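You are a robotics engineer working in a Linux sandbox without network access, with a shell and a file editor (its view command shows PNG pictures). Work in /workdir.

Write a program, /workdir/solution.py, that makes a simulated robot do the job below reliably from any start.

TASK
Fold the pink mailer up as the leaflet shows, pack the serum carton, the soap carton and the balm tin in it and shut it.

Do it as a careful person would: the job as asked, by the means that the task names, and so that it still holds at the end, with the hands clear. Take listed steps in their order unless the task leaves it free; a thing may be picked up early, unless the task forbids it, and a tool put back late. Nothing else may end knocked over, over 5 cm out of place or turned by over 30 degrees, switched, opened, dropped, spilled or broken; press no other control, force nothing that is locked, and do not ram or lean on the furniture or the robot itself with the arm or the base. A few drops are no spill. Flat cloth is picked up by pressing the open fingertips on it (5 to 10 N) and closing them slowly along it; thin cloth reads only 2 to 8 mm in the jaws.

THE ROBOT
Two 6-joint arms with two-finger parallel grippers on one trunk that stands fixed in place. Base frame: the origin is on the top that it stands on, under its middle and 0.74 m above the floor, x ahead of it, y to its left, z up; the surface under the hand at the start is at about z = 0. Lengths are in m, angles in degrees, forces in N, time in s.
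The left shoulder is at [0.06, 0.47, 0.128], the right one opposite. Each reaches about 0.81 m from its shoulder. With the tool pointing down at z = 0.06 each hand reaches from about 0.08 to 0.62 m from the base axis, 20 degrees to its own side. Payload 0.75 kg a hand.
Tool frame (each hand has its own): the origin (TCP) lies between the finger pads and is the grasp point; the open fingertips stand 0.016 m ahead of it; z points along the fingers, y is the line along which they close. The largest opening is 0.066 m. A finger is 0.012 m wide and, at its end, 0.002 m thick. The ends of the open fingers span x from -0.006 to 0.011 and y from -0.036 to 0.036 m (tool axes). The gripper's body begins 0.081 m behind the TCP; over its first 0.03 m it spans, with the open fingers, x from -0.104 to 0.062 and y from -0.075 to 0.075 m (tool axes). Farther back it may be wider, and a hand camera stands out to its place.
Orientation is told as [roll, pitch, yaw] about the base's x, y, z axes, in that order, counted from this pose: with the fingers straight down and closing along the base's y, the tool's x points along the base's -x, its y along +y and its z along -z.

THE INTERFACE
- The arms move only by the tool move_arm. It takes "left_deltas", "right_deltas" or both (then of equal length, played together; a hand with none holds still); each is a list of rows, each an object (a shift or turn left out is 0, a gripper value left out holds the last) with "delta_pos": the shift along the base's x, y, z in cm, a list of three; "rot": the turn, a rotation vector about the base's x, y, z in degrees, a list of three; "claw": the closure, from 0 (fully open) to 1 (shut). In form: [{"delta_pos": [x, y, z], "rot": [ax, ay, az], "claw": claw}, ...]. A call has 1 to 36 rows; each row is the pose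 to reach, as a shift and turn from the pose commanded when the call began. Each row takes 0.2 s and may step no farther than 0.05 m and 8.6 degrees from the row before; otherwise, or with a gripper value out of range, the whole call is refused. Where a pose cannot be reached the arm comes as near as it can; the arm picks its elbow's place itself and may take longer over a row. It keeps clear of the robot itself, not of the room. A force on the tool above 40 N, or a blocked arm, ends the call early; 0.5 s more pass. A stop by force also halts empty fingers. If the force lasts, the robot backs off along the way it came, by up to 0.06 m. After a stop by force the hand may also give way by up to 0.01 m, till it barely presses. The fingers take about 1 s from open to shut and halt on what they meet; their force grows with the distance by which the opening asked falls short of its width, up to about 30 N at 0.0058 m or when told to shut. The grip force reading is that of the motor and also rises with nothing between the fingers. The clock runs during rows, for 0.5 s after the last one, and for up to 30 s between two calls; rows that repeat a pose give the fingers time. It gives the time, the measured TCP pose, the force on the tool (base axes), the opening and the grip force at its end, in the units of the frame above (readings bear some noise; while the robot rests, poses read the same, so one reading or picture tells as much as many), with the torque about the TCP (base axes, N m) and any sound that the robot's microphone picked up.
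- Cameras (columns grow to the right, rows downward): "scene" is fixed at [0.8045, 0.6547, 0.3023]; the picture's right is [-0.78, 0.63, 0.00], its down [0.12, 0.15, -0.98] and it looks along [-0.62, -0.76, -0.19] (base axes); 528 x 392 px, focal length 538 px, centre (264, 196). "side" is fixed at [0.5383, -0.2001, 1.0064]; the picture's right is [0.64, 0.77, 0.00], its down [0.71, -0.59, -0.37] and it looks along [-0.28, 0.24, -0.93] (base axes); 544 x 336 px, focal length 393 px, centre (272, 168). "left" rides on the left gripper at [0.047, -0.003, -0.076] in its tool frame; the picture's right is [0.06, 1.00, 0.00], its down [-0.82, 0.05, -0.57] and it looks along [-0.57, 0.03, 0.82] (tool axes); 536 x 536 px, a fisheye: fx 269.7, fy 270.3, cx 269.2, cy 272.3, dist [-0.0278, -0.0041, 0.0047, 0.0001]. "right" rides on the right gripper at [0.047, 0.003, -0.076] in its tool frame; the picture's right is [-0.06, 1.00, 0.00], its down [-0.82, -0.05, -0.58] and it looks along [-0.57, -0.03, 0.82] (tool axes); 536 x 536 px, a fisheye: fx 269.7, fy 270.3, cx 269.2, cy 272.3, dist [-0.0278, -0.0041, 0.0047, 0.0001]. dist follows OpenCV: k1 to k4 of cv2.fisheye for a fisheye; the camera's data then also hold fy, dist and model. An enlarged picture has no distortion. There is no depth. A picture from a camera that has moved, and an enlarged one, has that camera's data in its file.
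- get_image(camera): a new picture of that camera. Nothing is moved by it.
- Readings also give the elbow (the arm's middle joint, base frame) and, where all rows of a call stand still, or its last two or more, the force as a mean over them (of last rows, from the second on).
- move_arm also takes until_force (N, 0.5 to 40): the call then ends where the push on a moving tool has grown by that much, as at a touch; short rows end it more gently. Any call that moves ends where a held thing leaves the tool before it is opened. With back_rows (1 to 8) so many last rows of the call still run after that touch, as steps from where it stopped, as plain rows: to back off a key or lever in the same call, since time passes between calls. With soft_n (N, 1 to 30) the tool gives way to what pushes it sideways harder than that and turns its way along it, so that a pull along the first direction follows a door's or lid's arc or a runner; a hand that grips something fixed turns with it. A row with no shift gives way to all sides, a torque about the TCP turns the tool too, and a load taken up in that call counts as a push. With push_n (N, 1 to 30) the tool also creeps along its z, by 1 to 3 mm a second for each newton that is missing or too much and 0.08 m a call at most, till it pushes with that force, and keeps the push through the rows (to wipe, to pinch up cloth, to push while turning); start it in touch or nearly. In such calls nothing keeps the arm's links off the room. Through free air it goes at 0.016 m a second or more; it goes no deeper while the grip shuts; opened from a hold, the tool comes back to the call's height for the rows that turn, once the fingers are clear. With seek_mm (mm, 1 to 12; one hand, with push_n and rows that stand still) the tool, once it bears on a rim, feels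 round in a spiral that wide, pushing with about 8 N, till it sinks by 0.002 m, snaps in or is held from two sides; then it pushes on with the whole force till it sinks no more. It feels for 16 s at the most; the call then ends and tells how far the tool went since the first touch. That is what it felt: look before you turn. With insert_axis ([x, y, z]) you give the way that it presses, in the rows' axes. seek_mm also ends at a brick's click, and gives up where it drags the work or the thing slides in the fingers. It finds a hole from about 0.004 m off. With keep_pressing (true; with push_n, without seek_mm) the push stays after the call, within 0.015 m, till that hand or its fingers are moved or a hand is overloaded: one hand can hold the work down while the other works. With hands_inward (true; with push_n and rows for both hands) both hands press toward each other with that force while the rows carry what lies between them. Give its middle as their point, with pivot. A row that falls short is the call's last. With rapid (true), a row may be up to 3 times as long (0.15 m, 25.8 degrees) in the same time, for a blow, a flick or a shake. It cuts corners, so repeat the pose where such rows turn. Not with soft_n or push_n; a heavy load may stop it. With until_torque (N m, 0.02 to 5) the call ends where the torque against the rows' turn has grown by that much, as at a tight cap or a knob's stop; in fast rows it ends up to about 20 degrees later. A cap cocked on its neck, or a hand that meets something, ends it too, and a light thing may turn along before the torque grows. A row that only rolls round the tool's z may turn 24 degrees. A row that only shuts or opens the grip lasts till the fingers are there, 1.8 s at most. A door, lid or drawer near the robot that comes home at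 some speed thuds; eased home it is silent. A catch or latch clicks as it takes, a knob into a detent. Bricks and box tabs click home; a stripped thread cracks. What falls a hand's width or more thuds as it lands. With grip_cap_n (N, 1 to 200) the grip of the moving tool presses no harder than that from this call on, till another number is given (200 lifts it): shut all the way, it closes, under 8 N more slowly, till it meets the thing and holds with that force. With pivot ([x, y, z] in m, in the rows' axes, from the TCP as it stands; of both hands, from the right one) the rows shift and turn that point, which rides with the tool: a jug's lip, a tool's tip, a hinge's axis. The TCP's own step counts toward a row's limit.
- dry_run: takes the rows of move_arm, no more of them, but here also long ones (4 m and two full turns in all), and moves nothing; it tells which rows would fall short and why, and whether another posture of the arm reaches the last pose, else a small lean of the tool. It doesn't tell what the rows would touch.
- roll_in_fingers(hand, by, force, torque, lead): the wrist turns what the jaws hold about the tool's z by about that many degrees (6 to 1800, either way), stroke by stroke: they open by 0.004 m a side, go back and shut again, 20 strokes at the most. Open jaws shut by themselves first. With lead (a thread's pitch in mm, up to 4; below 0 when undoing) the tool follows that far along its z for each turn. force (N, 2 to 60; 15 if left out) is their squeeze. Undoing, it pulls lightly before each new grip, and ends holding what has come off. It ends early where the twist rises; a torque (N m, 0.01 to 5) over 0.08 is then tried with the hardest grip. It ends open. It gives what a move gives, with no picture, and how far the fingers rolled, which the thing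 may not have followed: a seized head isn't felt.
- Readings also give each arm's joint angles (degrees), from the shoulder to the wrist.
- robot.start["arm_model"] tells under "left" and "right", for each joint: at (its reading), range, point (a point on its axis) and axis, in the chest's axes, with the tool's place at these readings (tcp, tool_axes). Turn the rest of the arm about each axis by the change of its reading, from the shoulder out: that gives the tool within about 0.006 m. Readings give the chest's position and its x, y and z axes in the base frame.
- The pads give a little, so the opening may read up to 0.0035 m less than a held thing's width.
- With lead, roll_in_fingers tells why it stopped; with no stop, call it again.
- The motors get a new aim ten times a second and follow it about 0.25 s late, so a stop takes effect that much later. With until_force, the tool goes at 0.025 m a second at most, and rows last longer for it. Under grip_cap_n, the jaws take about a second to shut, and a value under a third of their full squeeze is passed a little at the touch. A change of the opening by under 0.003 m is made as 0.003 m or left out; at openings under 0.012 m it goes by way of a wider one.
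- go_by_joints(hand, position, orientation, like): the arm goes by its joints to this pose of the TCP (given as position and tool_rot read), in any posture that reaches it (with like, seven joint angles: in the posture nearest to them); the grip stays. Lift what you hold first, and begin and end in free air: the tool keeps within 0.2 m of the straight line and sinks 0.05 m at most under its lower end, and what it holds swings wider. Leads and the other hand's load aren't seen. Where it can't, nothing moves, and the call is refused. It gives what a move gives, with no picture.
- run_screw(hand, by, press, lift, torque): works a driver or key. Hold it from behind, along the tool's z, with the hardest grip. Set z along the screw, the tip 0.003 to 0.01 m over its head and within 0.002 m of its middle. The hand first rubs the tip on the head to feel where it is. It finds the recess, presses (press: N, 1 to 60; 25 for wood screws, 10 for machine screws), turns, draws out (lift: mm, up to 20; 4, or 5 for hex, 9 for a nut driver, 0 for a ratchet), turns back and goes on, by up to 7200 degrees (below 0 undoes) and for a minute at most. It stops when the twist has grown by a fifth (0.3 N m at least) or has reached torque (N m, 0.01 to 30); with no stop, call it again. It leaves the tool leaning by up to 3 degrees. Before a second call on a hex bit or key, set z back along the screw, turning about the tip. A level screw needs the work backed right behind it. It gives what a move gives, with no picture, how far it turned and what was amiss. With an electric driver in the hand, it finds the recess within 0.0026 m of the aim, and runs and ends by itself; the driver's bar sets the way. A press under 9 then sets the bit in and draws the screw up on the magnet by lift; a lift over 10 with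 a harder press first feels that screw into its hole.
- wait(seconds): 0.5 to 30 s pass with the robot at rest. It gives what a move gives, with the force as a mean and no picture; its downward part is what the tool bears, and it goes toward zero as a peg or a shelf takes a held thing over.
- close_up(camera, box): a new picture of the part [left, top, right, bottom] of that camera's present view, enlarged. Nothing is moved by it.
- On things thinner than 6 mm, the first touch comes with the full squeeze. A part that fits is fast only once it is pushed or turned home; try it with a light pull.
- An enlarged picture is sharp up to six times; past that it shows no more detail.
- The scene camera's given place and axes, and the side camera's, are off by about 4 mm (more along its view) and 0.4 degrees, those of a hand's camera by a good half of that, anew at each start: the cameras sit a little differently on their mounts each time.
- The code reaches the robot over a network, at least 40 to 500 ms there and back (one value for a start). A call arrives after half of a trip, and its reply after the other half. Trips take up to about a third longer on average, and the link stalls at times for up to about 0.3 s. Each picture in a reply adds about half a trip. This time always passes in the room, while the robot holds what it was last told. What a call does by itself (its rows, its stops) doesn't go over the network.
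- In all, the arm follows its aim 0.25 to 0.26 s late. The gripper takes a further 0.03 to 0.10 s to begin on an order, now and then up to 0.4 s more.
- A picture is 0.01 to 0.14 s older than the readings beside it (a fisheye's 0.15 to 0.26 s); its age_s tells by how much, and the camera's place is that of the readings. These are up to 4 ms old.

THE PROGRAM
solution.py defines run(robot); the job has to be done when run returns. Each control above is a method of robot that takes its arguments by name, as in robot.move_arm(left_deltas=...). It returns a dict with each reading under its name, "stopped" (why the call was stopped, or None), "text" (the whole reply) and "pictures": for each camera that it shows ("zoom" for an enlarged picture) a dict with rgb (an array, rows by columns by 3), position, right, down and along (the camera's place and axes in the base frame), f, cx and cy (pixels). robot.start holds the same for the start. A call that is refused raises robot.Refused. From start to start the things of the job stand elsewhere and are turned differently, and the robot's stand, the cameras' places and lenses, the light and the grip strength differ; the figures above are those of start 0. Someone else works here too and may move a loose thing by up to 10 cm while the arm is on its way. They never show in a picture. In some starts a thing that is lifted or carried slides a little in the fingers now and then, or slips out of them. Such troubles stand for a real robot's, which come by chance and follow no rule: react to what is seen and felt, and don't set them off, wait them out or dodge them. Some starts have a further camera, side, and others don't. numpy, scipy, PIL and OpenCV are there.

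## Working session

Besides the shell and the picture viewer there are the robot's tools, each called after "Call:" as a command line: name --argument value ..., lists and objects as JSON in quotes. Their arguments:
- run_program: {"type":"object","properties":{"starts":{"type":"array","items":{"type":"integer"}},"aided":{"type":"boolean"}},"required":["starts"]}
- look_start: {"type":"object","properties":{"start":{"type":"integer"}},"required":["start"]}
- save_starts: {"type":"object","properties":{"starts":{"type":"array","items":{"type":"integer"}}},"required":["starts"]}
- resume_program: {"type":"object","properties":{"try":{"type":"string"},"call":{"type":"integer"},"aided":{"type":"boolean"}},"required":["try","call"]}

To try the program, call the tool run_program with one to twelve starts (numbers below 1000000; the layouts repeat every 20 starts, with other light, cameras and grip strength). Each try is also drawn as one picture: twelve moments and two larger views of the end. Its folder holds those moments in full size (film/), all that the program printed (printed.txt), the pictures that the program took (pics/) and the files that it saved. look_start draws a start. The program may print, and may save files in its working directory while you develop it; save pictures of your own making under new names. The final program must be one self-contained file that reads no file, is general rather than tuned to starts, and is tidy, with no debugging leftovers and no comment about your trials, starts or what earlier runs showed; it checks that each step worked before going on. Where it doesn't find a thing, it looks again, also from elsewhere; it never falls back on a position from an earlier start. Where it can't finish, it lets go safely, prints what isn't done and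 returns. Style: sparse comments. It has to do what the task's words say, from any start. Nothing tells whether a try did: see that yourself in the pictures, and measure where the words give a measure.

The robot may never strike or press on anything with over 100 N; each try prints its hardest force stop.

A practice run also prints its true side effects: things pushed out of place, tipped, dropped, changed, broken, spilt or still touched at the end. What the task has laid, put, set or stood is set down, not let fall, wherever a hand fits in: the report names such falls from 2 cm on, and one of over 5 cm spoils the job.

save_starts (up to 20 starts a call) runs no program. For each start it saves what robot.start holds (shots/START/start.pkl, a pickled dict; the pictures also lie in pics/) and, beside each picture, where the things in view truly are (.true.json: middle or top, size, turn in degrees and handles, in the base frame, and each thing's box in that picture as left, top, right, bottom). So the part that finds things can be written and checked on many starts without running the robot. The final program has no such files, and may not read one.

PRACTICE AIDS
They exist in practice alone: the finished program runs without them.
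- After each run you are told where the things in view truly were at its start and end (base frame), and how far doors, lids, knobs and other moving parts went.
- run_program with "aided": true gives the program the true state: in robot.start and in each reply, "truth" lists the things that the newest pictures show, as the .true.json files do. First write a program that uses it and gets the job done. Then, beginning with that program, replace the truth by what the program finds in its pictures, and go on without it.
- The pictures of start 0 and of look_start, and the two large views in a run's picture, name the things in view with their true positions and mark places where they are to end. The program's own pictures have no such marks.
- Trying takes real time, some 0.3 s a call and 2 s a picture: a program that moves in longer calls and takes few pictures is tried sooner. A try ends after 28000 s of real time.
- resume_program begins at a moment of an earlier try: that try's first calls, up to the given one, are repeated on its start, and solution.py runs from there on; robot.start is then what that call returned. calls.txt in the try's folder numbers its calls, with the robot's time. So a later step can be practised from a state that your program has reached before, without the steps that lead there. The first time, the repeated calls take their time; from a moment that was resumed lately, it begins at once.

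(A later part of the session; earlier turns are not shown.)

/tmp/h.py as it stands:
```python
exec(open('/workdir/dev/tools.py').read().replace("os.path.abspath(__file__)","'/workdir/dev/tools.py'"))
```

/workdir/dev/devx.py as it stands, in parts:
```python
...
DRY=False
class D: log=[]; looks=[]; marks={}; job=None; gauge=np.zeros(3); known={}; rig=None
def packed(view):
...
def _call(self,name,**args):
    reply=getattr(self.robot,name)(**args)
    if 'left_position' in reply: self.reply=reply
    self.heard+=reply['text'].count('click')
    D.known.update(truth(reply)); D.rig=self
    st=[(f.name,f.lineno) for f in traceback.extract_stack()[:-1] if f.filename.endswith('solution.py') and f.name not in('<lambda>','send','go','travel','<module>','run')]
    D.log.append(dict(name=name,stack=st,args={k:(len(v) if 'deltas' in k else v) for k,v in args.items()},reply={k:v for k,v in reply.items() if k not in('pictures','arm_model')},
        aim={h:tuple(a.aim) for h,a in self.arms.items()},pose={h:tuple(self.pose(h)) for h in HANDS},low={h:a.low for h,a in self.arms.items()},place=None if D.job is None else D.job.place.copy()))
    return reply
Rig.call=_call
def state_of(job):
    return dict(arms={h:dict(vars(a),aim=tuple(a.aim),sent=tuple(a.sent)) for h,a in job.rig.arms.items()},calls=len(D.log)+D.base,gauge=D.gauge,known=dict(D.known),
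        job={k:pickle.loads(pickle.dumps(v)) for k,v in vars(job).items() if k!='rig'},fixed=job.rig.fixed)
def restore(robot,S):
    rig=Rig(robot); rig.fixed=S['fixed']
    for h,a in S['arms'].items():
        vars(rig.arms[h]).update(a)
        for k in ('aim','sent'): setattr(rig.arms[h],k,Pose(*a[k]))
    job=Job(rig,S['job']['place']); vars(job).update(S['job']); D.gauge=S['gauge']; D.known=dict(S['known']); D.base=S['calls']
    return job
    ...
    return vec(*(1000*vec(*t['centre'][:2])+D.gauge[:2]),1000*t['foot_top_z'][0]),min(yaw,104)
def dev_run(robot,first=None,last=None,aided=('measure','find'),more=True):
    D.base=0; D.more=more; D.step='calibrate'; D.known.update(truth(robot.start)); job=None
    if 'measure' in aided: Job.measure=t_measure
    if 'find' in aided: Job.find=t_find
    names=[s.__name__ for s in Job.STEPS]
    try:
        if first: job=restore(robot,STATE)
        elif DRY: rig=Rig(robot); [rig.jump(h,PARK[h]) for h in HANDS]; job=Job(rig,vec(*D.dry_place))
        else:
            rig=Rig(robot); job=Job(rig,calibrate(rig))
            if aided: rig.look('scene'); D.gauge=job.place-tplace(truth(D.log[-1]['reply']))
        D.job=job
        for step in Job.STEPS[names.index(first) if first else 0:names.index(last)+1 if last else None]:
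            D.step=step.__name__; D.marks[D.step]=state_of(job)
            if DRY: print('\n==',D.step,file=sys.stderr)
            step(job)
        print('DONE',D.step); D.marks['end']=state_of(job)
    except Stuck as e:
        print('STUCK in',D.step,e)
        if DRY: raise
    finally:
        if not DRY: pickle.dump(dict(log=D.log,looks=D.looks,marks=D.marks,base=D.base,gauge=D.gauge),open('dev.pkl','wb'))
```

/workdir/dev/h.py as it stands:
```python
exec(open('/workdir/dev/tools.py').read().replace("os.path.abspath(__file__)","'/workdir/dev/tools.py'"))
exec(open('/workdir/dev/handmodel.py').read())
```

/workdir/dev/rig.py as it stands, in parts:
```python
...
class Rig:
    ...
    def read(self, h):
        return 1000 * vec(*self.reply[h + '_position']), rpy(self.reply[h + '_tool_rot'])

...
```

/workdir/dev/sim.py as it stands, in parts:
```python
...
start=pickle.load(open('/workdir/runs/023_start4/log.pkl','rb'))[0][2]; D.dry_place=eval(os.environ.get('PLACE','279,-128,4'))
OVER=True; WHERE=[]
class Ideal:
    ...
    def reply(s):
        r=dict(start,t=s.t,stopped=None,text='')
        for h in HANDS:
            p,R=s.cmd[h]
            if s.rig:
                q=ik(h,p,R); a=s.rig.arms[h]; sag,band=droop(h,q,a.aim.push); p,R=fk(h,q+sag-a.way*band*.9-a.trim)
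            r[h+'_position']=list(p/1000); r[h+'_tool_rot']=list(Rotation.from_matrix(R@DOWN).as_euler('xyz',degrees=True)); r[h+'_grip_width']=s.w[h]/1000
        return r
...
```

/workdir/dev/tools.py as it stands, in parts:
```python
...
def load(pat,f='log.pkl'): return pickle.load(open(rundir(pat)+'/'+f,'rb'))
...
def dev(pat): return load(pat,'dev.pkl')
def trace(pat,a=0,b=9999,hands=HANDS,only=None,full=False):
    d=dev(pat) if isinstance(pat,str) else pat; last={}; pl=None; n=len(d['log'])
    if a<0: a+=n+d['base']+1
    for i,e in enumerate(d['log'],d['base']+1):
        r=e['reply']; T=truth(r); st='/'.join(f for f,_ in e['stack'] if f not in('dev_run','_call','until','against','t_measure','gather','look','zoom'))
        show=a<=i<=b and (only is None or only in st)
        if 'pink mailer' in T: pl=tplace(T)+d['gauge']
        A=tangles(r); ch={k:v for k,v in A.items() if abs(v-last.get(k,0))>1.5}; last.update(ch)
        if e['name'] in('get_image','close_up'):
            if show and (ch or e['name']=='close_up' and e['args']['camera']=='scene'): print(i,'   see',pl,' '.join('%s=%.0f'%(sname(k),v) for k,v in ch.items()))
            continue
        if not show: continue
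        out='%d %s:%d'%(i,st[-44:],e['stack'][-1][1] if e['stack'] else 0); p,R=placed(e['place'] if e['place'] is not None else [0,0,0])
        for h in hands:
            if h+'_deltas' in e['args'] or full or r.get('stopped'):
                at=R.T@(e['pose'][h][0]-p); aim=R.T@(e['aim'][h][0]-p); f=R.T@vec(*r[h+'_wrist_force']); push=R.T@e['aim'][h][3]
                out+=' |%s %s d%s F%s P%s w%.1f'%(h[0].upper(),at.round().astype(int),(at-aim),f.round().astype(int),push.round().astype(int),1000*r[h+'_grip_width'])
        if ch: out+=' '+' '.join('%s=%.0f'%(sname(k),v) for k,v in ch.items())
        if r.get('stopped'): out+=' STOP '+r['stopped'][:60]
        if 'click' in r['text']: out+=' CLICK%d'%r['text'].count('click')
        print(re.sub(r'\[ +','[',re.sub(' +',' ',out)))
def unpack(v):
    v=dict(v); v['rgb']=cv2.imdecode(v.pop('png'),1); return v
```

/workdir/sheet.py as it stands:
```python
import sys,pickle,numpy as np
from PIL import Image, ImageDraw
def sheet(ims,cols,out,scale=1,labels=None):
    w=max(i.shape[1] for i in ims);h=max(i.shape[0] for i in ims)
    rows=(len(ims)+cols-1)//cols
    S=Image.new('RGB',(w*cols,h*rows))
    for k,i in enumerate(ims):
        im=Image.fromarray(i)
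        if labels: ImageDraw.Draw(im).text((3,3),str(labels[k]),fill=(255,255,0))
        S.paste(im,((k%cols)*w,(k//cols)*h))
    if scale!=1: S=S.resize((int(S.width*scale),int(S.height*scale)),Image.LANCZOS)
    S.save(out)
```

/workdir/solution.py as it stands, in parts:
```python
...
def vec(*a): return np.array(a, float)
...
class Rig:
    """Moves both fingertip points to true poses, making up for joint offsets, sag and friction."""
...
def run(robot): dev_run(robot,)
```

```bash
cd /workdir; python3 - <<'E'
s=open('dev/tools.py').read()
s=s.replace("        if ch: out+=","        if pl is not None and e['place'] is not None and abs((pl-e['place'])*[1,1,2]).max()>2.5: out+=' M%s'%(pl-e['place'])\n        if ch: out+=")
open('dev/tools.py','w').write(s)
E
./tr "'058_start5',136" | cut -c1-260; ./tr "'058_start0',140,172" | grep -v "settle\|rise\|see:\|land" | cut -c1-230;  ./tr "'058_start2',100" | grep -v "settle\|rise\|see:\|land\|ears\|wedge\|lift" | cut -c1-230
```

```text
136 front_wall/hold/pin/land/settle:258 |L [-18 -22 12] d[-0.2 -0.5 0.5] F[0 -1 1] P[0 0 0] w0.0
137 front_wall/hold/pin/land:584 |L [-18 -23 4] d[-0.4 -0.5 0.6] F[-1 2 6] P[0 0 -3] w0.0
138 front_wall/hold/pin:592 |L [-18 -23 4] d[-0.4 -0.7 -0.5] F[0 -2 26] P[0 0 -18] w0.0
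140    see [ 278.9 -121.8    0.8] 
142 front_wall/fold:622 |R [135 -22 76] d[-0.2 -0.4 0.9] F[-3 -1 -1] P[0 0 0] w0.0
143 front_wall/fold:623 |R [138 -22 10] d[0.2 -0.1 -0.8] F[0 0 0] P[0 0 0] w0.0
144 front_wall/fold:577 |L [-19 -23 8] d[-1.3 -0.8 4.2] F[0 2 0] P[1 0 -18] w0.0 |R [50 -27 38] d[38.4 -4.9 26.8] F[-1 -1 -1] P[-2 0 -10] w0.0 M[-35. -1.6 -3.4] front=67 frea-=21 STOP stopped in row 23 (right hand): the force on the tool passed
141 front_wall/hold/pin:592 |L [-18 -22 4] d[0.2 0.2 -0.3] F[-1 9 27] P[0 0 -18] w0.0
143    see [ 271.5 -126.3    6.8] 
145 front_wall/fold:622 |R [136 -22 76] d[0.7 -0.2 0.7] F[-2 -1 0] P[0 0 0] w0.0
146 front_wall/fold:623 |R [137 -22 11] d[-0.8 0.2 -0. ] F[0 0 1] P[0 0 0] w0.0
147 front_wall/fold:577 |L [-18 -21 4] d[-0. 0.9 -0.1] F[-2 -5 22] P[1 0 -18] w0.0 |R [15 -23 19] d[3.1 -0.8 7.3] F[3 -3 24] P[-2 0 -10] w0.0 front=161 frea-=-77 frea+=-77
148 front_wall/fold:626
149 front_wall/fold:577 |L [-18 -21 4] d[0.1 1.1 -0.2] F[-2 6 25] P[0 0 -18] w0.0 |R [88 -22 78] d[-0.3 0.1 0.3] F[-2 -1 -1] P[0 0 0] w0.0 front=96 frea-=-45 frea+=-45
153    see [ 270.7 -125.5    7. ] 
161 right_ears/ears/hold/pin:592 |L [-88 44 4] d[0.2 -0.8 -0.4] F[1 -3 23] P[0 0 -18] w0.0
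163    see [ 270.6 -125.3    6.9] 
168 right_ears/ears/lift:612 |R [-88 -133 3] d[0.3 -6.7 0.4] F[-9 -15 25] P[0 0 -1] w43.7
169 right_ears/ears/lift:613 |R [-88 -133 3] d[0.4 -6.5 0.4] F[-5 -16 17] P[0 7 -1] w44.3
170 right_ears/ears/lift:614 |R [-91 -100 45] d[-3.4 -1.3 -4.2] F[0 0 -1] P[0 3 -6] w42.1
171 right_ears/ears/lift:615 |R [-88 -111 61] d[-0.3 -0.3 -0.7] F[1 1 0] P[0 0 0] w42.1
101    see [ 280.3 -125.9    0.4] 
114    see [ 280.1 -124.5    0. ] 
122 front_wall/hold/pin:592 |L [31 44 6] d[1.4 -0.9 -0.7] F[0 -3 20] P[0 0 -18] w0.0
124    see [ 279.1 -124.5    0.1] 
137    see [ 279.9 -124.1    0.4] 
145 front_wall/hold/pin:592 |L [-16 -22 4] d[1.8 0.3 -0.7] F[0 2 23] P[0 0 -18] w0.0
147    see [ 279.1 -123.9    0.6] 
149 front_wall/fold:622 |R [136 -23 76] d[0.4 -0.6 0.1] F[-3 -2 0] P[0 0 0] w0.0
150 front_wall/fold:623 |R [138 -22 10] d[0.5 -0.5 -0.9] F[0 -1 1] P[0 0 0] w0.0
151 front_wall/fold:577 |L [-16 -21 3] d[0.8 0.9 -1. ] F[-1 0 22] P[1 0 -18] w0.0 |R [18 -24 20] d[6.2 -2. 8.5] F[4 -3 20] P[-2 0 -10] w0.0 front=158 frea-=-64 frea+=-64
152 front_wall/fold:626 front=162 frea-=-79 frea+=-79
153 front_wall/fold:577 |L [-16 -21 4] d[0.8 0.9 -0.7] F[0 1 20] P[0 0 -18] w0.0 |R [88 -22 77] d[-0.5 0.2 0. ] F[-2 -1 0] P[0 0 0] w0.0 front=96 frea-=-45 frea+=-45
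157    see [ 277.3 -123.5    0.3] 
167    see [ 277.1 -123.9    0.6] 
181    see [ 277.1 -123.9    0.6] 
195    see [ 277.  -124.1    0.4] 
209    see [ 277.  -124.4    0.4] 
218    see [ 277.1 -123.9    0.6] 
228    see [ 277.1 -122.9    0.6] 
241    see [ 277.2 -123.1    0.2] 
246    see [ 277.1 -122.4    0.5] 
255    see [ 277.2 -122.4    0.4] 
269    see [ 277.  -123.4    0.2] 
278    see [ 277.  -123.4    0.2] 
288    see [ 276.2 -124.4    0.4] 
301    see [ 276.2 -124.4    0.4] 
313    see [ 276.2 -124.6    0.4] 
315 left_crease/crease_side/raise_side:702 |L [10 213 80] d[2.1 -1.4 -1.6] F[0 -2 -1] P[0 0 0] w39.6
316 left_crease/crease_side/raise_side:703 |L [9 215 22] d[0.5 0.4 -0.2] F[0 0 1] P[0 0 0] w39.6
317 eft_crease/crease_side/raise_side/along_side:577 |L [7 57 115] d[-1.1 -0.4 -0.3] F[-1 3 1] P[0 -2 -1] w39.6 |R [-23 -36 4] d[-0. 0.6 -0.1] F[-1 -5 34] P[0 2 -24] w0.0 in+=36 to+=6 ou+=88
318 eft_crease/crease_side/raise_side/along_side:577 |L [8 160 79] d[0.2 -0.1 -1.5] F[1 -1 0] P[0 0 0] w66.0 |R [-23 -36 4] d[-0. 0.6 -0.2] F[1 2 31] P[0 0 -24] w0.0 in+=24 to+=1 ou+=41
319 left_crease/crease_side/crease_top:710 |L [9 139 58] d[1. -0. 1.4] F[-1 2 1] P[0 0 0] w66.0
321 eft_crease/crease_side/crease_top/along_side:577 |L [5 66 95] d[-2.6 -1.3 -2.5] F[0 6 1] P[0 -3 -1] w66.0 |R [-23 -36 4] d[0.1 0.6 -0.1] F[0 -4 26] P[0 2 -24] w0.0 in+=28 to+=7 ou+=91
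322 eft_crease/crease_side/crease_top/along_side:577 |L [5 57 77] d[-3.1 -0.3 -13.2] F[0 2 15] P[0 -4 -14] w64.8 |R [-23 -36 4] d[0. 0.6 -0.2] F[4 -1 26] P[0 3 -24] w0.0 to+=98 in+=33 ou+=89 frea+=91
323 eft_crease/crease_side/crease_top/along_side:577 |L [5 54 66] d[-2.5 2.2 -2.3] F[-3 -2 19] P[0 9 -12] w64.4 |R [-23 -36 4] d[-0.1 0.5 -0.1] F[2 10 26] P[0 -7 -24] w0.0 in+=45
324 eft_crease/crease_side/crease_top/along_side:577 |L [9 124 67] d[0.6 -1.1 -2.3] F[2 -2 -1] P[0 0 0] w66.0 |R [-23 -36 4] d[0.1 0.4 -0.1] F[-1 -2 27] P[0 0 -24] w0.0 in+=24 to+=57 ou+=42 frea+=89
325 left_crease/crease_side/crease_top:716 |L [8 184 135] d[0.3 -0.4 -3.5] F[1 -1 0] P[0 0 0] w66.0
328    see [ 276.2 -124.6    0.4] 
333    see [ 275.8 -124.8    0.4] 
335 back_wall/take_back_ear:670 |R [-92 -92 81] d[0.7 2.1 -0.2] F[0 1 1] P[0 0 0] w23.2
336 back_wall/take_back_ear:671 |R [-93 -93 32] d[0.2 1.7 0.5] F[0 1 0] P[0 0 0] w23.2
340 back_wall/take_back_ear:673 |R [-93 -94 32] d[0.5 0.6 0.7] F[1 1 0] P[0 0 0] w1.6 baea-=90
341 back_wall/raise_back_wall:676 |R [-35 -95 36] d[-7.5 -1. 2.3] F[-4 -4 11] P[0 0 -8] w1.6 back=82
342 back_wall/raise_back_wall:676 |R [-31 -96 33] d[-3.8 -1. -0.4] F[-3 -5 11] P[0 0 -8] w1.6 back=88
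344    see [ 277.  -125.6    0.2] 
346 left_side/close_side/roll_side:730 |L [9 173 51] d[0.8 -0.2 -0.4] F[0 -1 1] P[0 0 0] w48.8
347 left_side/close_side/roll_side:731 |L [9 115 54] d[1.1 -2.8 3.4] F[-1 2 1] P[0 -1 1] w48.8 to+=67 ou+=64
348 left_side/close_side/roll_side:732 |L [8 82 71] d[0.3 -1. 2.9] F[-1 8 2] P[0 -3 0] w49.2 to+=57 ou+=90
349 left_side/close_side/roll_side:733 |L [10 74 60] d[2. -1.4 3.9] F[0 4 0] P[0 -2 0] w58.8 M[3.1 -0.9 -1.3] baea-=92 frea+=91
350 left_side/close_side/roll_side/along_side:577 |L [10 85 29] d[1.9 3.6 -6.1] F[-3 3 1] P[0 3 -3] w38.4 |R [-31 -94 33] d[-2.5 -0.3 -0.6] F[1 1 9] P[0 -2 -8] w1.6 M[3.1 -0.5 -1.3] in+=49 ou+=89 to+=96 frea+=89 baea+=89
351 left_side/close_side/roll_side:735 |L [7 81 11] d[-0.9 0.4 -4.4] F[0 -1 1] P[0 0 -3] w38.4 M[3.1 -0.5 -1.3] in+=54 to+=98
352 left_side/close_side/roll_side:736 |L [4 94 4] d[-3.9 -0.6 -9.4] F[0 0 0] P[0 0 -5] w10.0 |R [-30 -95 33] d[-1.8 -1.2 -0.4] F[0 1 1] P[0 -2 -8] w1.6 in+=99 baea-=90 to+=81 STOP stopped in row 7 (left hand): the held thing left
353 left_side/close_side/roll_side:736 |L [6 96 8] d[-2.4 0.9 -4.8] F[1 -3 -4] P[0 0 -5] w8.4 |R [-28 -95 34] d[0.1 -1.1 -0.2] F[1 3 1] P[0 -2 -8] w2.0 M[4.1 0.6 -0. ] frea-=94
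354 left_side/close_side/leave_side:740 |L [7 96 13] d[-0.8 0.5 0.4] F[1 0 -1] P[0 0 -4] w12.4 M[3.1 -0.2 0.4]
355 left_side/close_side/leave_side:741 |L [8 93 21] d[0.3 -2.3 8.1] F[0 -1 -1] P[0 0 0] w24.4 M[3.3 -0.2 0.7]
356 left_side/close_side/leave_side:742 |L [11 90 98] d[2.6 -5. 13.3] F[0 0 -1] P[0 0 0] w24.4 M[3.4 -0.2 0.7]
357 left_side/close_side/seat_side:747 |L [15 89 100] d[1.2 -2.4 9.7] F[0 0 -1] P[0 0 0] w0.0 M[3.4 -0.6 0.7]
358 left_side/close_side/seat_side:748 |L [17 86 85] d[2.9 -5.2 12.7] F[3 -5 0] P[0 0 0] w0.0 M[3.4 -0.6 0.7]
362 left_side/close_side/seat_side:750 |L [18 91 65] d[3.7 -0.3 0.1] F[2 -7 13] P[0 0 -20] w0.0 M[3.4 -0.9 0.7]
363 left_side/close_side/seat_side:751 |L [20 85 111] d[5.5 -5.9 20.8] F[-1 3 0] P[0 0 0] w0.0 M[3.4 -0.9 0.7] in+=98
364 left_side/take_side:754 |L [11 90 97] d[2.9 -4.5 12.1] F[2 -4 0] P[0 0 0] w27.2 M[3.4 -0.9 0.7]
365 left_side/take_side:755 |L [10 90 45] d[1.6 -4.8 14.5] F[0 1 1] P[0 0 0] w27.2 M[3.4 -1.2 0.7]
367 left_side/take_side:757 |L [7 95 29] d[-1. 0.4 -1. ] F[-2 2 0] P[0 0 0] w8.4 M[3.1 0.2 1. ] baea-=88 to+=82
368 left_side/take_side:758 |L [7 95 28] d[-0.9 -0.1 -1.6] F[-1 1 6] P[0 0 -6] w8.4 M[3.1 -0.3 1.1]
369 left_side/leave_back_ear:679 |R [-27 -94 39] d[0.8 0.2 4.3] F[2 1 0] P[0 0 0] w21.6 M[3.1 -0.3 1.1]
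370 left_side/leave_back_ear:680 |R [3 -93 88] d[0.8 1.7 3.7] F[0 0 -1] P[0 0 0] w21.6 M[3.1 -0.2 1.1]
374    see [ 280.1 -125.6    1.2] 
388    see [ 281.  -123.1    0.4] 
390 right_crease/crease_side/raise_side:702 |R [10 -213 89] d[2.3 1.5 7.1] F[0 0 1] P[0 0 0] w39.6
391 right_crease/crease_side/raise_side:703 |R [11 -214 28] d[2.6 1. 6.5] F[0 0 0] P[0 0 0] w39.6
392 ght_crease/crease_side/raise_side/along_side:577 |L [5 94 28] d[0.1 1.2 -1.7] F[0 1 1] P[0 -2 -6] w8.4 |R [10 -55 121] d[2.4 2.4 4.9] F[-2 -2 -1] P[0 2 -1] w39.6 in-=31 to-=10
393 ght_crease/crease_side/raise_side/along_side:577 |L [4 94 29] d[-0.4 1.4 -0.8] F[-1 3 0] P[0 0 -6] w8.4 |R [10 -157 86] d[1.9 2.6 5.4] F[0 1 1] P[0 0 0] w64.8 in-=21 to-=5 ou-=41
394 right_crease/crease_side/crease_top:710 |R [10 -138 61] d[1.8 1.4 5.1] F[1 0 2] P[0 0 0] w64.8
397 ght_crease/crease_side/crease_top/along_side:577 |L [5 92 31] d[0.9 -0. 0.8] F[0 4 0] P[0 -2 -6] w8.4 |R [11 -69 95] d[3.2 -1.4 -2.6] F[-1 -5 1] P[0 3 -1] w65.2 in-=26 to-=12 ou-=90 baea-=91
398 ght_crease/crease_side/crease_top/along_side:577 |L [3 93 28] d[-1.5 0.8 -1.9] F[1 1 1] P[0 -3 -6] w8.4 |R [8 -57 83] d[0.1 0.3 -7.1] F[2 -2 6] P[0 4 -14] w64.4 M[-2.9 -1.4 0.2] in-=36 to-=72 baea-=94
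399 ght_crease/crease_side/crease_top/along_side:577 |L [3 94 28] d[-1.5 1.1 -2.1] F[-2 -4 3] P[0 7 -6] w8.4 |R [7 -55 67] d[-0.7 -3.4 -1.7] F[-4 3 20] P[0 -9 -12] w64.4 M[-3.2 -1.7 -0. ] to-=99 in-=45 frea-=89 ou-=89 baea-=89
400 ght_crease/crease_side/crease_top/along_side:577 |L [4 93 28] d[-0.8 0.2 -1.8] F[0 -1 0] P[0 0 -6] w8.4 |R [8 -123 69] d[0.4 2.2 -0.3] F[0 1 2] P[0 0 0] w66.0 in-=23 to-=56 ou-=38
401 right_crease/crease_side/crease_top:716 |R [11 -184 139] d[3.1 1. 0. ] F[-1 1 -2] P[0 0 0] w66.0 M[-1.9 -2.8 0.2]
404    see [ 279.1 -125.6    0.6] 
406 right_side/close_side/roll_side:730 |R [9 -172 57] d[1.3 0.9 5.7] F[0 1 2] P[0 0 0] w49.2
407 right_side/close_side/roll_side:731 |R [11 -116 59] d[3.5 2.1 7.8] F[-2 -1 1] P[0 1 1] w49.2 to-=65 ou-=58
408 right_side/close_side/roll_side:732 |R [13 -81 75] d[4.8 2. 6.8] F[-1 -4 1] P[0 3 0] w49.6 M[2.7 1.7 -0.2] to-=56 ou-=90
409 right_side/close_side/roll_side:733 |R [12 -73 63] d[4. 2.3 6.7] F[-1 -3 1] P[0 2 0] w58.4 M[3. 2.4 0. ]
410 right_side/close_side/roll_side/along_side:577 |L [9 97 30] d[2.3 2. -0.1] F[0 3 0] P[0 2 -6] w8.4 |R [11 -82 38] d[3.1 -0.7 2.8] F[-2 -1 1] P[0 -3 -3] w36.4 M[3. 2.5 0. ] to-=91 in-=45 ou-=88
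411 right_side/close_side/roll_side:735 |R [10 -80 18] d[1.6 1. 3.5] F[1 1 3] P[0 0 -3] w36.4 M[3. 2.8 0. ] in-=51 to-=98
412 right_side/close_side/roll_side:736 |R [8 -92 17] d[0. 3.1 4. ] F[1 2 3] P[0 0 -5] w8.4 M[3. 2.8 0. ] ou-=90 in-=110 to-=70
413 right_side/close_side/leave_side:740 |R [9 -93 16] d[0.5 2.1 3.5] F[1 3 2] P[0 0 -4] w12.0 M[3. 2.1 0. ]
414 right_side/close_side/leave_side:741 |R [8 -96 15] d[-0.4 -0.7 2.3] F[-1 -1 1] P[0 0 0] w24.0 M[3. 2.1 0. ]
415 right_side/close_side/leave_side:742 |R [11 -93 90] d[2.8 2.1 5.3] F[0 -1 0] P[0 0 0] w24.0 M[3. 2.1 0. ]
416 right_side/close_side/seat_side:747 |R [16 -89 96] d[1.8 2.3 5.5] F[-2 -1 0] P[0 0 0] w0.0 M[3. 2.1 0. ]
417 right_side/close_side/seat_side:748 |R [16 -89 78] d[2.3 2. 5.7] F[0 0 2] P[0 0 0] w0.0 M[3. 2.1 0. ] in-=109
421 right_side/close_side/seat_side:750 |R [15 -91 66] d[1.5 0.3 1.2] F[2 3 30] P[0 0 -20] w0.0 M[3. 2.1 0. ]
422 right_side/close_side/seat_side:751 |R [17 -92 89] d[2.7 -0.9 -0.7] F[0 0 -2] P[0 0 0] w0.0
426    see [ 281.9 -123.9    0.9] 
428 bring_box:946 |R [20 -175 194] d[4.1 1.8 4.5] F[0 0 -1] P[0 0 0] w66.0
429 bring_box/drag:602 |L [-38 209 28] d[0.7 5.8 -1.9] F[2 -3 5] P[0 2 -6] w8.4 M[-45.7 114.8 -1.1]
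430 bring_box/let_side_go:761 |L [5 92 33] d[0.4 -0.8 3. ] F[0 0 -1] P[0 0 0] w24.4 M[-0. 4.1 -0.2]
435    see [236.   -9.9  -0.2] 
438 tin/pack:957 |L [111 270 123] d[4.1 -3.5 14.7] F[-2 2 0] P[0 0 0] w66.0
440    see [236.1  -9.9  -0. ] 
442 tin/pack:960 |L [110 270 52] d[2.8 -3.5 14.7] F[1 0 2] P[0 0 0] w66.0
446 tin/pack:962 |L [107 275 23] d[-0.4 1.7 5.4] F[0 -1 1] P[0 0 0] w66.0
447 tin/pack:963 |L [107 275 23] d[-0.5 1.9 4.6] F[-2 1 1] P[0 0 0] w46.4
448 tin/pack:966 |L [110 273 101] d[2.8 -0.1 2.8] F[0 0 -1] P[0 0 0] w46.4
449 tin/pack:967 |L [32 -9 112] d[0.3 -4.2 15. ] F[-2 4 -1] P[0 0 0] w46.4
451    see [236.2  -9.9  -0.2] 
453 tin/pack:969 |L [23 -9 56] d[0.7 -4.4 13.9] F[0 0 1] P[0 0 0] w46.4
457 tin/pack:971 |L [23 -6 18] d[1.2 -1.1 6.9] F[-1 1 12] P[0 0 0] w46.4
458 tin/pack:972 |L [23 -6 13] d[1. -1.1 1. ] F[1 -1 1] P[0 0 0] w53.2
459 tin/pack:973 |L [39 -9 108] d[1.8 -3.6 1.4] F[-1 3 0] P[0 0 0] w53.2
463    see [236.   -9.9  -0.2] 
466 soap/pack:957 |L [38 258 122] d[4.9 -3.1 14.1] F[2 -1 0] P[0 0 0] w64.8
468    see [236.1  -9.9  -0. ] 
470 soap/pack:960 |L [38 260 50] d[4.7 -1.2 13.3] F[1 0 2] P[0 0 0] w64.8
474 soap/pack:962 |L [37 266 23] d[3.2 4.8 4.9] F[0 0 1] P[0 0 0] w64.8
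475 soap/pack:963 |L [36 266 22] d[2.8 5.1 4.4] F[0 0 4] P[0 0 0] w43.2
476 soap/pack:966 |L [39 263 102] d[5.5 2.2 3.8] F[0 1 -2] P[0 0 0] w43.2
477 soap/pack:967 |L [-8 39 113] d[1.3 -5. 13.4] F[-2 2 -1] P[0 0 0] w43.2
479    see [236.   -9.9  -0.2] 
481 soap/pack:969 |L [-17 39 59] d[2.1 -4.5 14. ] F[0 0 0] P[0 0 0] w43.2
485 soap/pack:971 |L [-20 45 20] d[-0.6 1.1 6.6] F[-1 1 9] P[0 0 0] w43.2
486 soap/pack:972 |L [-18 45 16] d[0.6 1.2 1. ] F[-1 1 1] P[0 0 0] w49.2
487 soap/pack:973 |L [-2 43 111] d[1.7 -1.3 1.7] F[-2 4 -1] P[0 0 0] w49.2
491    see [236.   -9.9  -0.2] 
494 serum/pack:957 |L [-26 227 122] d[4.3 -3.4 14. ] F[1 -2 0] P[0 0 0] w64.0
496    see [236.   -9.9  -0.1] 
498 serum/pack:960 |L [-27 228 58] d[3.5 -2.2 14.2] F[1 0 0] P[0 0 0] w54.4
502 serum/pack:962 |L [-27 234 24] d[3.2 4.1 5.8] F[0 0 1] P[0 0 0] w54.4
503 serum/pack:963 |L [-27 234 23] d[3.8 4.1 5.3] F[0 0 3] P[0 0 0] w28.4
504 serum/pack:966 |L [-25 231 101] d[5.5 0.4 3.1] F[1 -1 -2] P[0 0 0] w28.4
505 serum/pack:967 |L [1 -55 112] d[1.1 -3.3 13.4] F[-2 3 0] P[0 0 0] w28.4
507    see [236.2  -9.9  -0.2] 
509 serum/pack:969 |L [-8 -56 52] d[1.8 -3.7 7.8] F[1 -2 0] P[0 0 0] w28.4
512 serum/pack:971 |L [-10 -53 20] d[-0.1 -0.9 7. ] F[0 2 8] P[0 0 0] w28.0
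513 serum/pack:972 |L [-11 -52 14] d[-0.7 -0.4 0.8] F[0 0 1] P[0 0 0] w34.4
514 serum/pack:973 |L [7 -54 111] d[1.7 -1.8 1.9] F[-2 4 -2] P[0 0 0] w34.4
518    see [236.   -9.9  -0.2] 
520 flaps/take_tuck:772 |L [-55 45 264] d[4. -4.8 14.6] F[0 0 0] P[0 0 0] w40.4
521 flaps/take_tuck:773 |L [-57 4 206] d[1.7 -5.5 13.9] F[0 0 2] P[0 0 0] w40.4
525 flaps/take_tuck:775 |L [-62 5 206] d[-2.5 -4.9 13.4] F[0 -1 0] P[0 0 0] w1.6 lid=2
526 flaps/crease_tuck:778 |L [-52 6 172] d[-8.2 -4. -0.3] F[2 -1 1] P[0 0 -8] w2.0 M[-18.9 5.8 3.1] tuck=102 lid=5
527 flaps/crease_tuck:779 |L [-52 7 192] d[-6.2 -2.8 6.4] F[0 -2 6] P[0 0 -8] w2.0 M[-16.9 3.1 1.8] tuck=55
528 flaps/pinch_wing:793 |R [-88 -115 124] d[1.5 2.4 5.5] F[0 -2 0] P[0 0 0] w4.4 M[-17. 3. 1.5] wi-=2 in-=107
531 flaps/pinch_wing:577 |L [-29 23 190] d[16.4 12.9 4.7] F[5 24 13] P[0 -1 -8] w2.8 |R [-53 -65 108] d[0.4 -12.5 -10.9] F[-6 -37 7] P[0 1 0] w21.2 M[5.8 16.8 -5.4] wi-=24 tuck=60 lid=-0 back=90
532 flaps/pinch_wing:577 |L [-28 25 192] d[18.1 15.1 6.7] F[1 4 3] P[0 0 -8] w2.4 |R [-62 -60 108] d[-4.1 -11.2 -10.7] F[0 -4 2] P[0 0 0] w2.0 M[9.5 21.2 -6. ] wi-=4 STOP stopped in row 4 (right hand): the force on the tool passed
```

```bash
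cd /workdir; cat sheet.py; python3 - <<'E'
exec(open('/workdir/dev/h.py').read())
d=dev('058_start2'); L=d['looks']; print(len(L))
for i,l in enumerate(L): print(i,l['step'],l['hand'],l['names'],len(l['views']),end='; ')
pick=[1,4,6,8,10,12,13,15,17,19,21,22,23,24,26,27,28,29,30,31]
sheet([np.clip(unpack(L[i]['views'][0])['rgb']*1.3,0,255).astype(np.uint8) for i in pick],5,'/workdir/v/a.png',.7,['%d %s'%(i,L[i]['step']) for i in pick])
E
```

```text
import sys,pickle,numpy as np
from PIL import Image, ImageDraw
def sheet(ims,cols,out,scale=1,labels=None):
    w=max(i.shape[1] for i in ims);h=max(i.shape[0] for i in ims)
    rows=(len(ims)+cols-1)//cols
    S=Image.new('RGB',(w*cols,h*rows))
    for k,i in enumerate(ims):
        im=Image.fromarray(i)
        if labels: ImageDraw.Draw(im).text((3,3),str(labels[k]),fill=(255,255,0))
        S.paste(im,((k%cols)*w,(k//cols)*h))
    if scale!=1: S=S.resize((int(S.width*scale),int(S.height*scale)),Image.LANCZOS)
    S.save(out)
41
0 square_blank right () 3; 1 square_blank right () 3; 2 square_blank right () 3; 3 square_blank right () 3; 4 front_wall right () 3; 5 front_wall right (('front ear', -1),) 3; 6 front_wall right () 3; 7 front_wall right ('front',) 3; 8 front_wall right () 3; 9 front_wall right ('front',) 3; 10 right_ears right () 3; 11 right_ears right (('back ear', -1),) 3; 12 right_ears right (('back ear', -1),) 3; 13 right_ears right (('back ear', -1),) 3; 14 right_ears right (('back ear', -1),) 3; 15 right_ears right () 3; 16 right_ears right (('front ear', -1), 'front') 3; 17 left_ears left () 3; 18 left_ears left () 3; 19 left_ears left (('back ear', 1),) 3; 20 left_ears left (('back ear', 1),) 3; 21 left_ears left () 3; 22 left_ears left (('front ear', 1), 'front') 3; 23 left_crease left (('inner', 1), ('top',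 1)) 3; 24 left_crease left (('outer', 1), ('top', 1), ('inner', 1)) 3; 25 back_wall right () 3; 26 back_wall left ('back',) 3; 27 left_side right () 3; 28 right_crease right (('inner', -1), ('top', -1)) 3; 29 right_crease right (('outer', -1), ('top', -1), ('inner', -1)) 3; 30 right_side right () 3; 31 bring_box left () 3; 32 tin left ('balm tin',) 3; 33 tin left () 3; 34 tin left () 3; 35 soap left ('soap carton',) 3; 36 soap left () 3; 37 soap left () 3; 38 serum left ('serum carton',) 3; 39 serum left () 3; 40 serum left () 3; 
```

View /workdir/v/a.png

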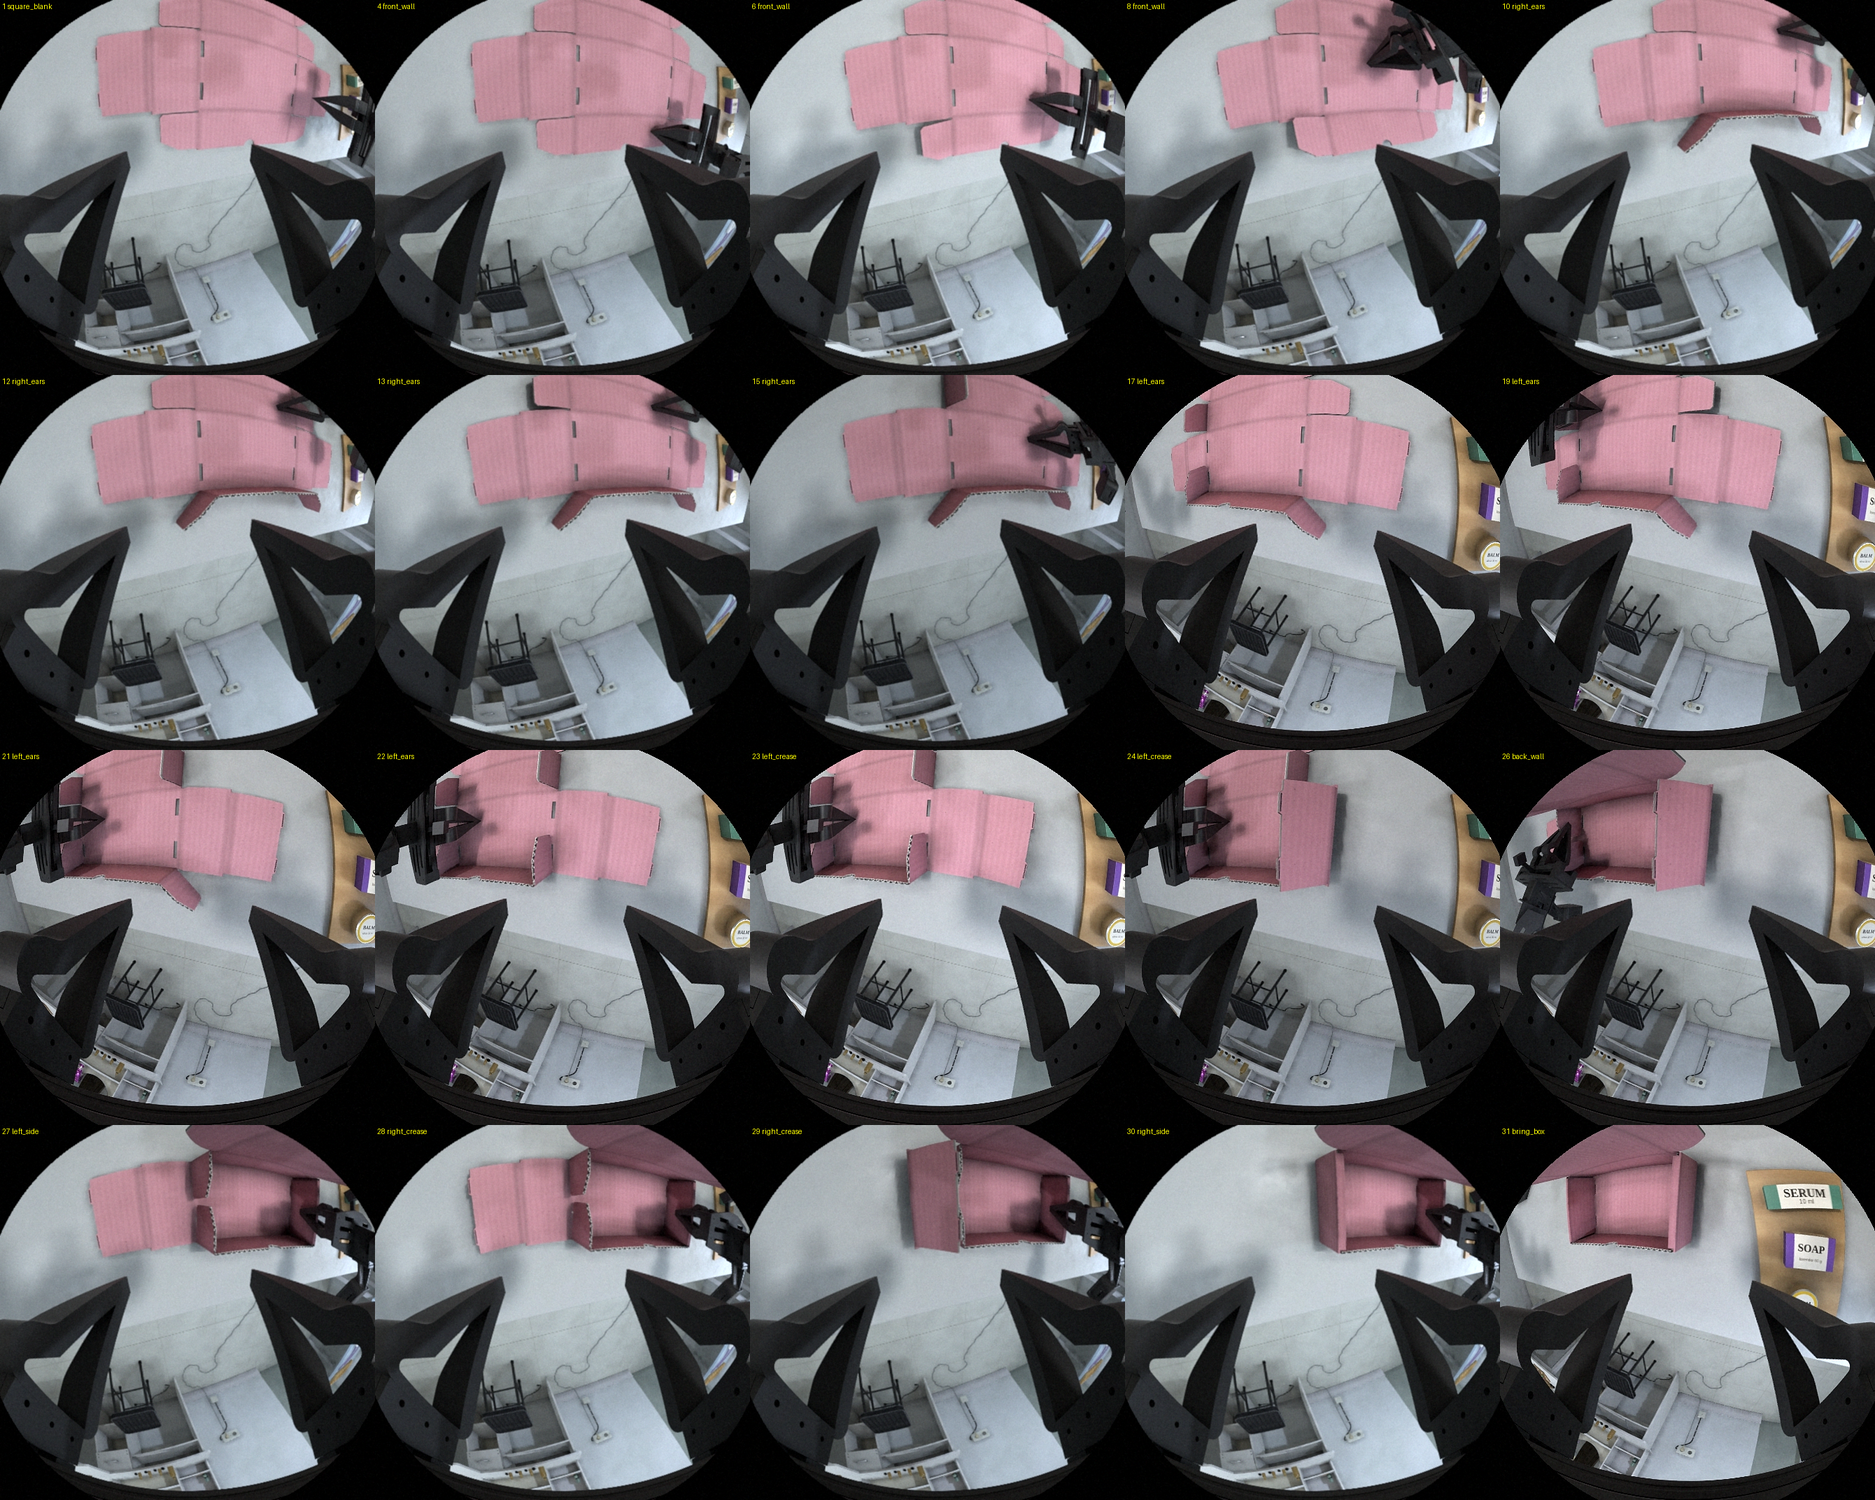

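```bash
cd /workdir; python3 - <<'E'
s=open('dev/devx.py').read()
s=s.replace("def dev_run(robot,first=None,last=None,aided=('measure','find'),more=True):\n","""_send=Rig.send
def _chunked(self,rows,**o):
    names=[f.name for f in traceback.extract_stack()]
    n=max([c for k,c in D.chunk.items() if k in names]+[0])
    if not n or DRY: return _send(self,rows,**o)
    for i in range(0,max(map(len,rows.values())),n): _send(self,{h:r[i:i+n] for h,r in rows.items()},**o)
Rig.send=_chunked
def dev_run(robot,first=None,last=None,aided=('measure','find'),more=True,chunk={}):
    D.chunk=chunk
""")
s=s.replace("if first: job=restore(robot,STATE)","if first: job=restore(robot,min(STATES,key=lambda S:abs(S.get('t',0)-robot.start['t'])+1000*abs(vec(*S.get('p',[0,0,0]))-robot.start['right_position']).sum()))")
s=s.replace("def state_of(job):\n    return dict(","def state_of(job):\n    return dict(t=job.rig.reply['t'],p=job.rig.reply['right_position'],")
s=s.replace("class D: log=[];","class D: chunk={}; log=[];")
s=s.replace("'send','go','travel','<module>','run')]","'send','_chunked','go','travel','<module>','run')]")
open('dev/devx.py','w').write(s)
s=open('dev/sim.py').read()
s=s.replace("OVER=True;","if 'STATES' in globals(): STATES=STATES[:1]; STATE=STATES[0]\nOVER=True;")
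open('dev/sim.py','w').write(s)
E
cat > mk <<'E'
#!/bin/bash
# usage: mk 'dev_run args' ['run globs', step]
cd /workdir/dev; cat $(cat LIB) > ../solution.py
if [ -n "$2" ]; then python3 -c "
import base64,glob,pickle,sys
out=[]
for pat in '$2'.split():
    f=sorted(glob.glob('/workdir/runs/'+pat))[-1]; d=pickle.load(open(f+'/dev.pkl','rb')); S=d['marks']['$3']
    if 't' not in S: r=[e['reply'] for e in d['log'][:S['calls']-d['base']] if 'right_position' in e['reply']][-1]; S['t']=r['t']; S['p']=r['right_position']
    for v in S['fixed'].values(): v['rgb']=v['rgb'][...,:0]; v.pop('pink',0); v.pop('light',0)
    out.append(S); print(f,'resume at call',S['calls'],file=sys.stderr)
print('import base64\nSTATES=pickle.loads(base64.b64decode(%r))'%base64.b64encode(pickle.dumps(out)))" >> ../solution.py; fi
echo "def run(robot): dev_run(robot,$1)" >> ../solution.py; python3 -m py_compile ../solution.py; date
E
./mk 'first="front_wall",last="front_wall",more=False,chunk={"against":2}' '058_start1 058_start5' front_wall; python3 dev/sim.py 2>&1 | tail -3
```

```text
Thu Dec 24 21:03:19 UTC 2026
! 23 wedge_front_wall/_chunked right 1 from frea- row 5 at [  9. -41. -12.]

dry ok 37 calls 85 s/workdir/runs/058_start1 resume at call 93
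/workdir/runs/058_start5 resume at call 89
```

Call:
resume_program --try "058_start1" --call 93 --aided true

```text
start 1: the program ran to its end; ended at 293 s after 80 calls; force stops 0; side effects: mailer is still touched; picture: runs/059_start1/film.png
truly, at the start (base frame, m): pink mailer middle [0.293, -0.135, 0.002], turned 83.0 degrees; serum carton middle [0.199, 0.258, 0.024], turned 79.0 degrees; pink mailer inside top [0.289, -0.134, 0.003], turned 83.0 degrees; soap carton middle [0.268, 0.245, 0.02], turned 72.0 degrees; balm tin middle [0.338, 0.22, 0.02], turned 76.0 degrees; pink mailer right front ear middle [0.396, -0.026, 0.002], turned to -0.0 degrees (shut 90.0, open 0.0); pink mailer right outer wall middle [0.31, -0.007, 0.002], turned to -0.0 degrees (shut 90.0, open 0.0); pink mailer right wall top middle [0.314, 0.027, 0.002], turned to 0.0 degrees (shut 90.0, open 0.0); pink mailer front wall middle [0.382, -0.146, 0.002], turned to 0.0 degrees (shut 90.0, open 0.0); pink mailer right inner wall middle [0.318, 0.06, 0.002], turned to 0.0 degrees (shut 90.0, open 0.0); pink mailer right back ear middle [0.221, -0.003, 0.002], turned to 0.0 degrees (shut 90.0, open 0.0); pink mailer back wall middle [0.204, -0.123, 0.002], turned to -0.0 degrees (shut 90.0, open 0.0); pink mailer left front ear middle [0.365, -0.266, 0.002], turned to -0.0 degrees (shut 90.0, open 0.0); pink mailer left outer wall middle [0.276, -0.263, 0.002], turned to -0.0 degrees (shut 90.0, open 0.0); pink mailer right lid wing middle [0.13, -0.003, 0.002], turned to 0.0 degrees (shut 90.0, open 0.0); pink mailer lid middle [0.117, -0.112, 0.002], turned to -0.0 degrees (shut 90.0, open 0.0)
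truly, at the end (base frame, m): pink mailer middle [0.286, -0.123, 0.002], turned 90.0 degrees; serum carton middle [0.199, 0.258, 0.024], turned 79.0 degrees; pink mailer inside top [0.282, -0.123, 0.003], turned 90.0 degrees; soap carton middle [0.268, 0.245, 0.02], turned 72.0 degrees; balm tin middle [0.338, 0.22, 0.02], turned 76.0 degrees; pink mailer back wall middle [0.197, -0.123, 0.002], turned to 0.0 degrees (shut 90.0, open 0.0); pink mailer front wall middle [0.342, -0.123, 0.032], turned to 96.7 degrees (shut 90.0, open 0.0); pink mailer left outer wall middle [0.287, -0.252, 0.002], turned to 0.0 degrees (shut 90.0, open 0.0); pink mailer left back ear middle [0.198, -0.244, 0.002], turned to 0.6 degrees (shut 90.0, open 0.0); pink mailer left front ear middle [0.361, -0.236, 0.033], turned to -45.1 degrees (shut 90.0, open 0.0); pink mailer right outer wall middle [0.286, 0.006, 0.002], turned to 0.2 degrees (shut 90.0, open 0.0); pink mailer left wall top middle [0.287, -0.286, 0.002], turned to 0.2 degrees (shut 90.0, open 0.0); pink mailer right back ear middle [0.198, -0.002, 0.002], turned to 1.1 degrees (shut 90.0, open 0.0); pink mailer lid middle [0.109, -0.123, 0.002], turned to -0.0 degrees (shut 90.0, open 0.0); pink mailer right front ear middle [0.36, -0.009, 0.033], turned to -45.1 degrees (shut 90.0, open 0.0); pink mailer right wall top middle [0.286, 0.04, 0.002], turned to 0.9 degrees (shut 90.0, open 0.0)
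truly, parts that move: pink mailer right front ear turns from 90 (shut) to 0 (open) degrees: -0 at the start, -78.9 to -0 on the way, -45.1 at the end; pink mailer right outer wall turns from 90 (shut) to 0 (open) degrees: -0 at the start, -0 to 1.7 on the way, 0.2 at the end; pink mailer right wall top turns from 90 (shut) to 0 (open) degrees: 0 at the start, 0 to 0.9 on the way, 0.9 at the end; pink mailer front wall turns from 90 (shut) to 0 (open) degrees: 0 at the start, 0 to 161.6 on the way, 96.7 at the end; pink mailer right inner wall turns from 90 (shut) to 0 (open) degrees: 0 at the start, 0 to 0 on the way, -0 at the end; pink mailer right back ear turns from 90 (shut) to 0 (open) degrees: 0 at the start, 0 to 1.6 on the way, 1.1 at the end; pink mailer back wall turns from 90 (shut) to 0 (open) degrees: -0 at the start, -0 to -0 on the way, 0 at the end; pink mailer left front ear turns from 90 (shut) to 0 (open) degrees: -0 at the start, -78.9 to 44.3 on the way, -45.1 at the end
DONE front_wall
```

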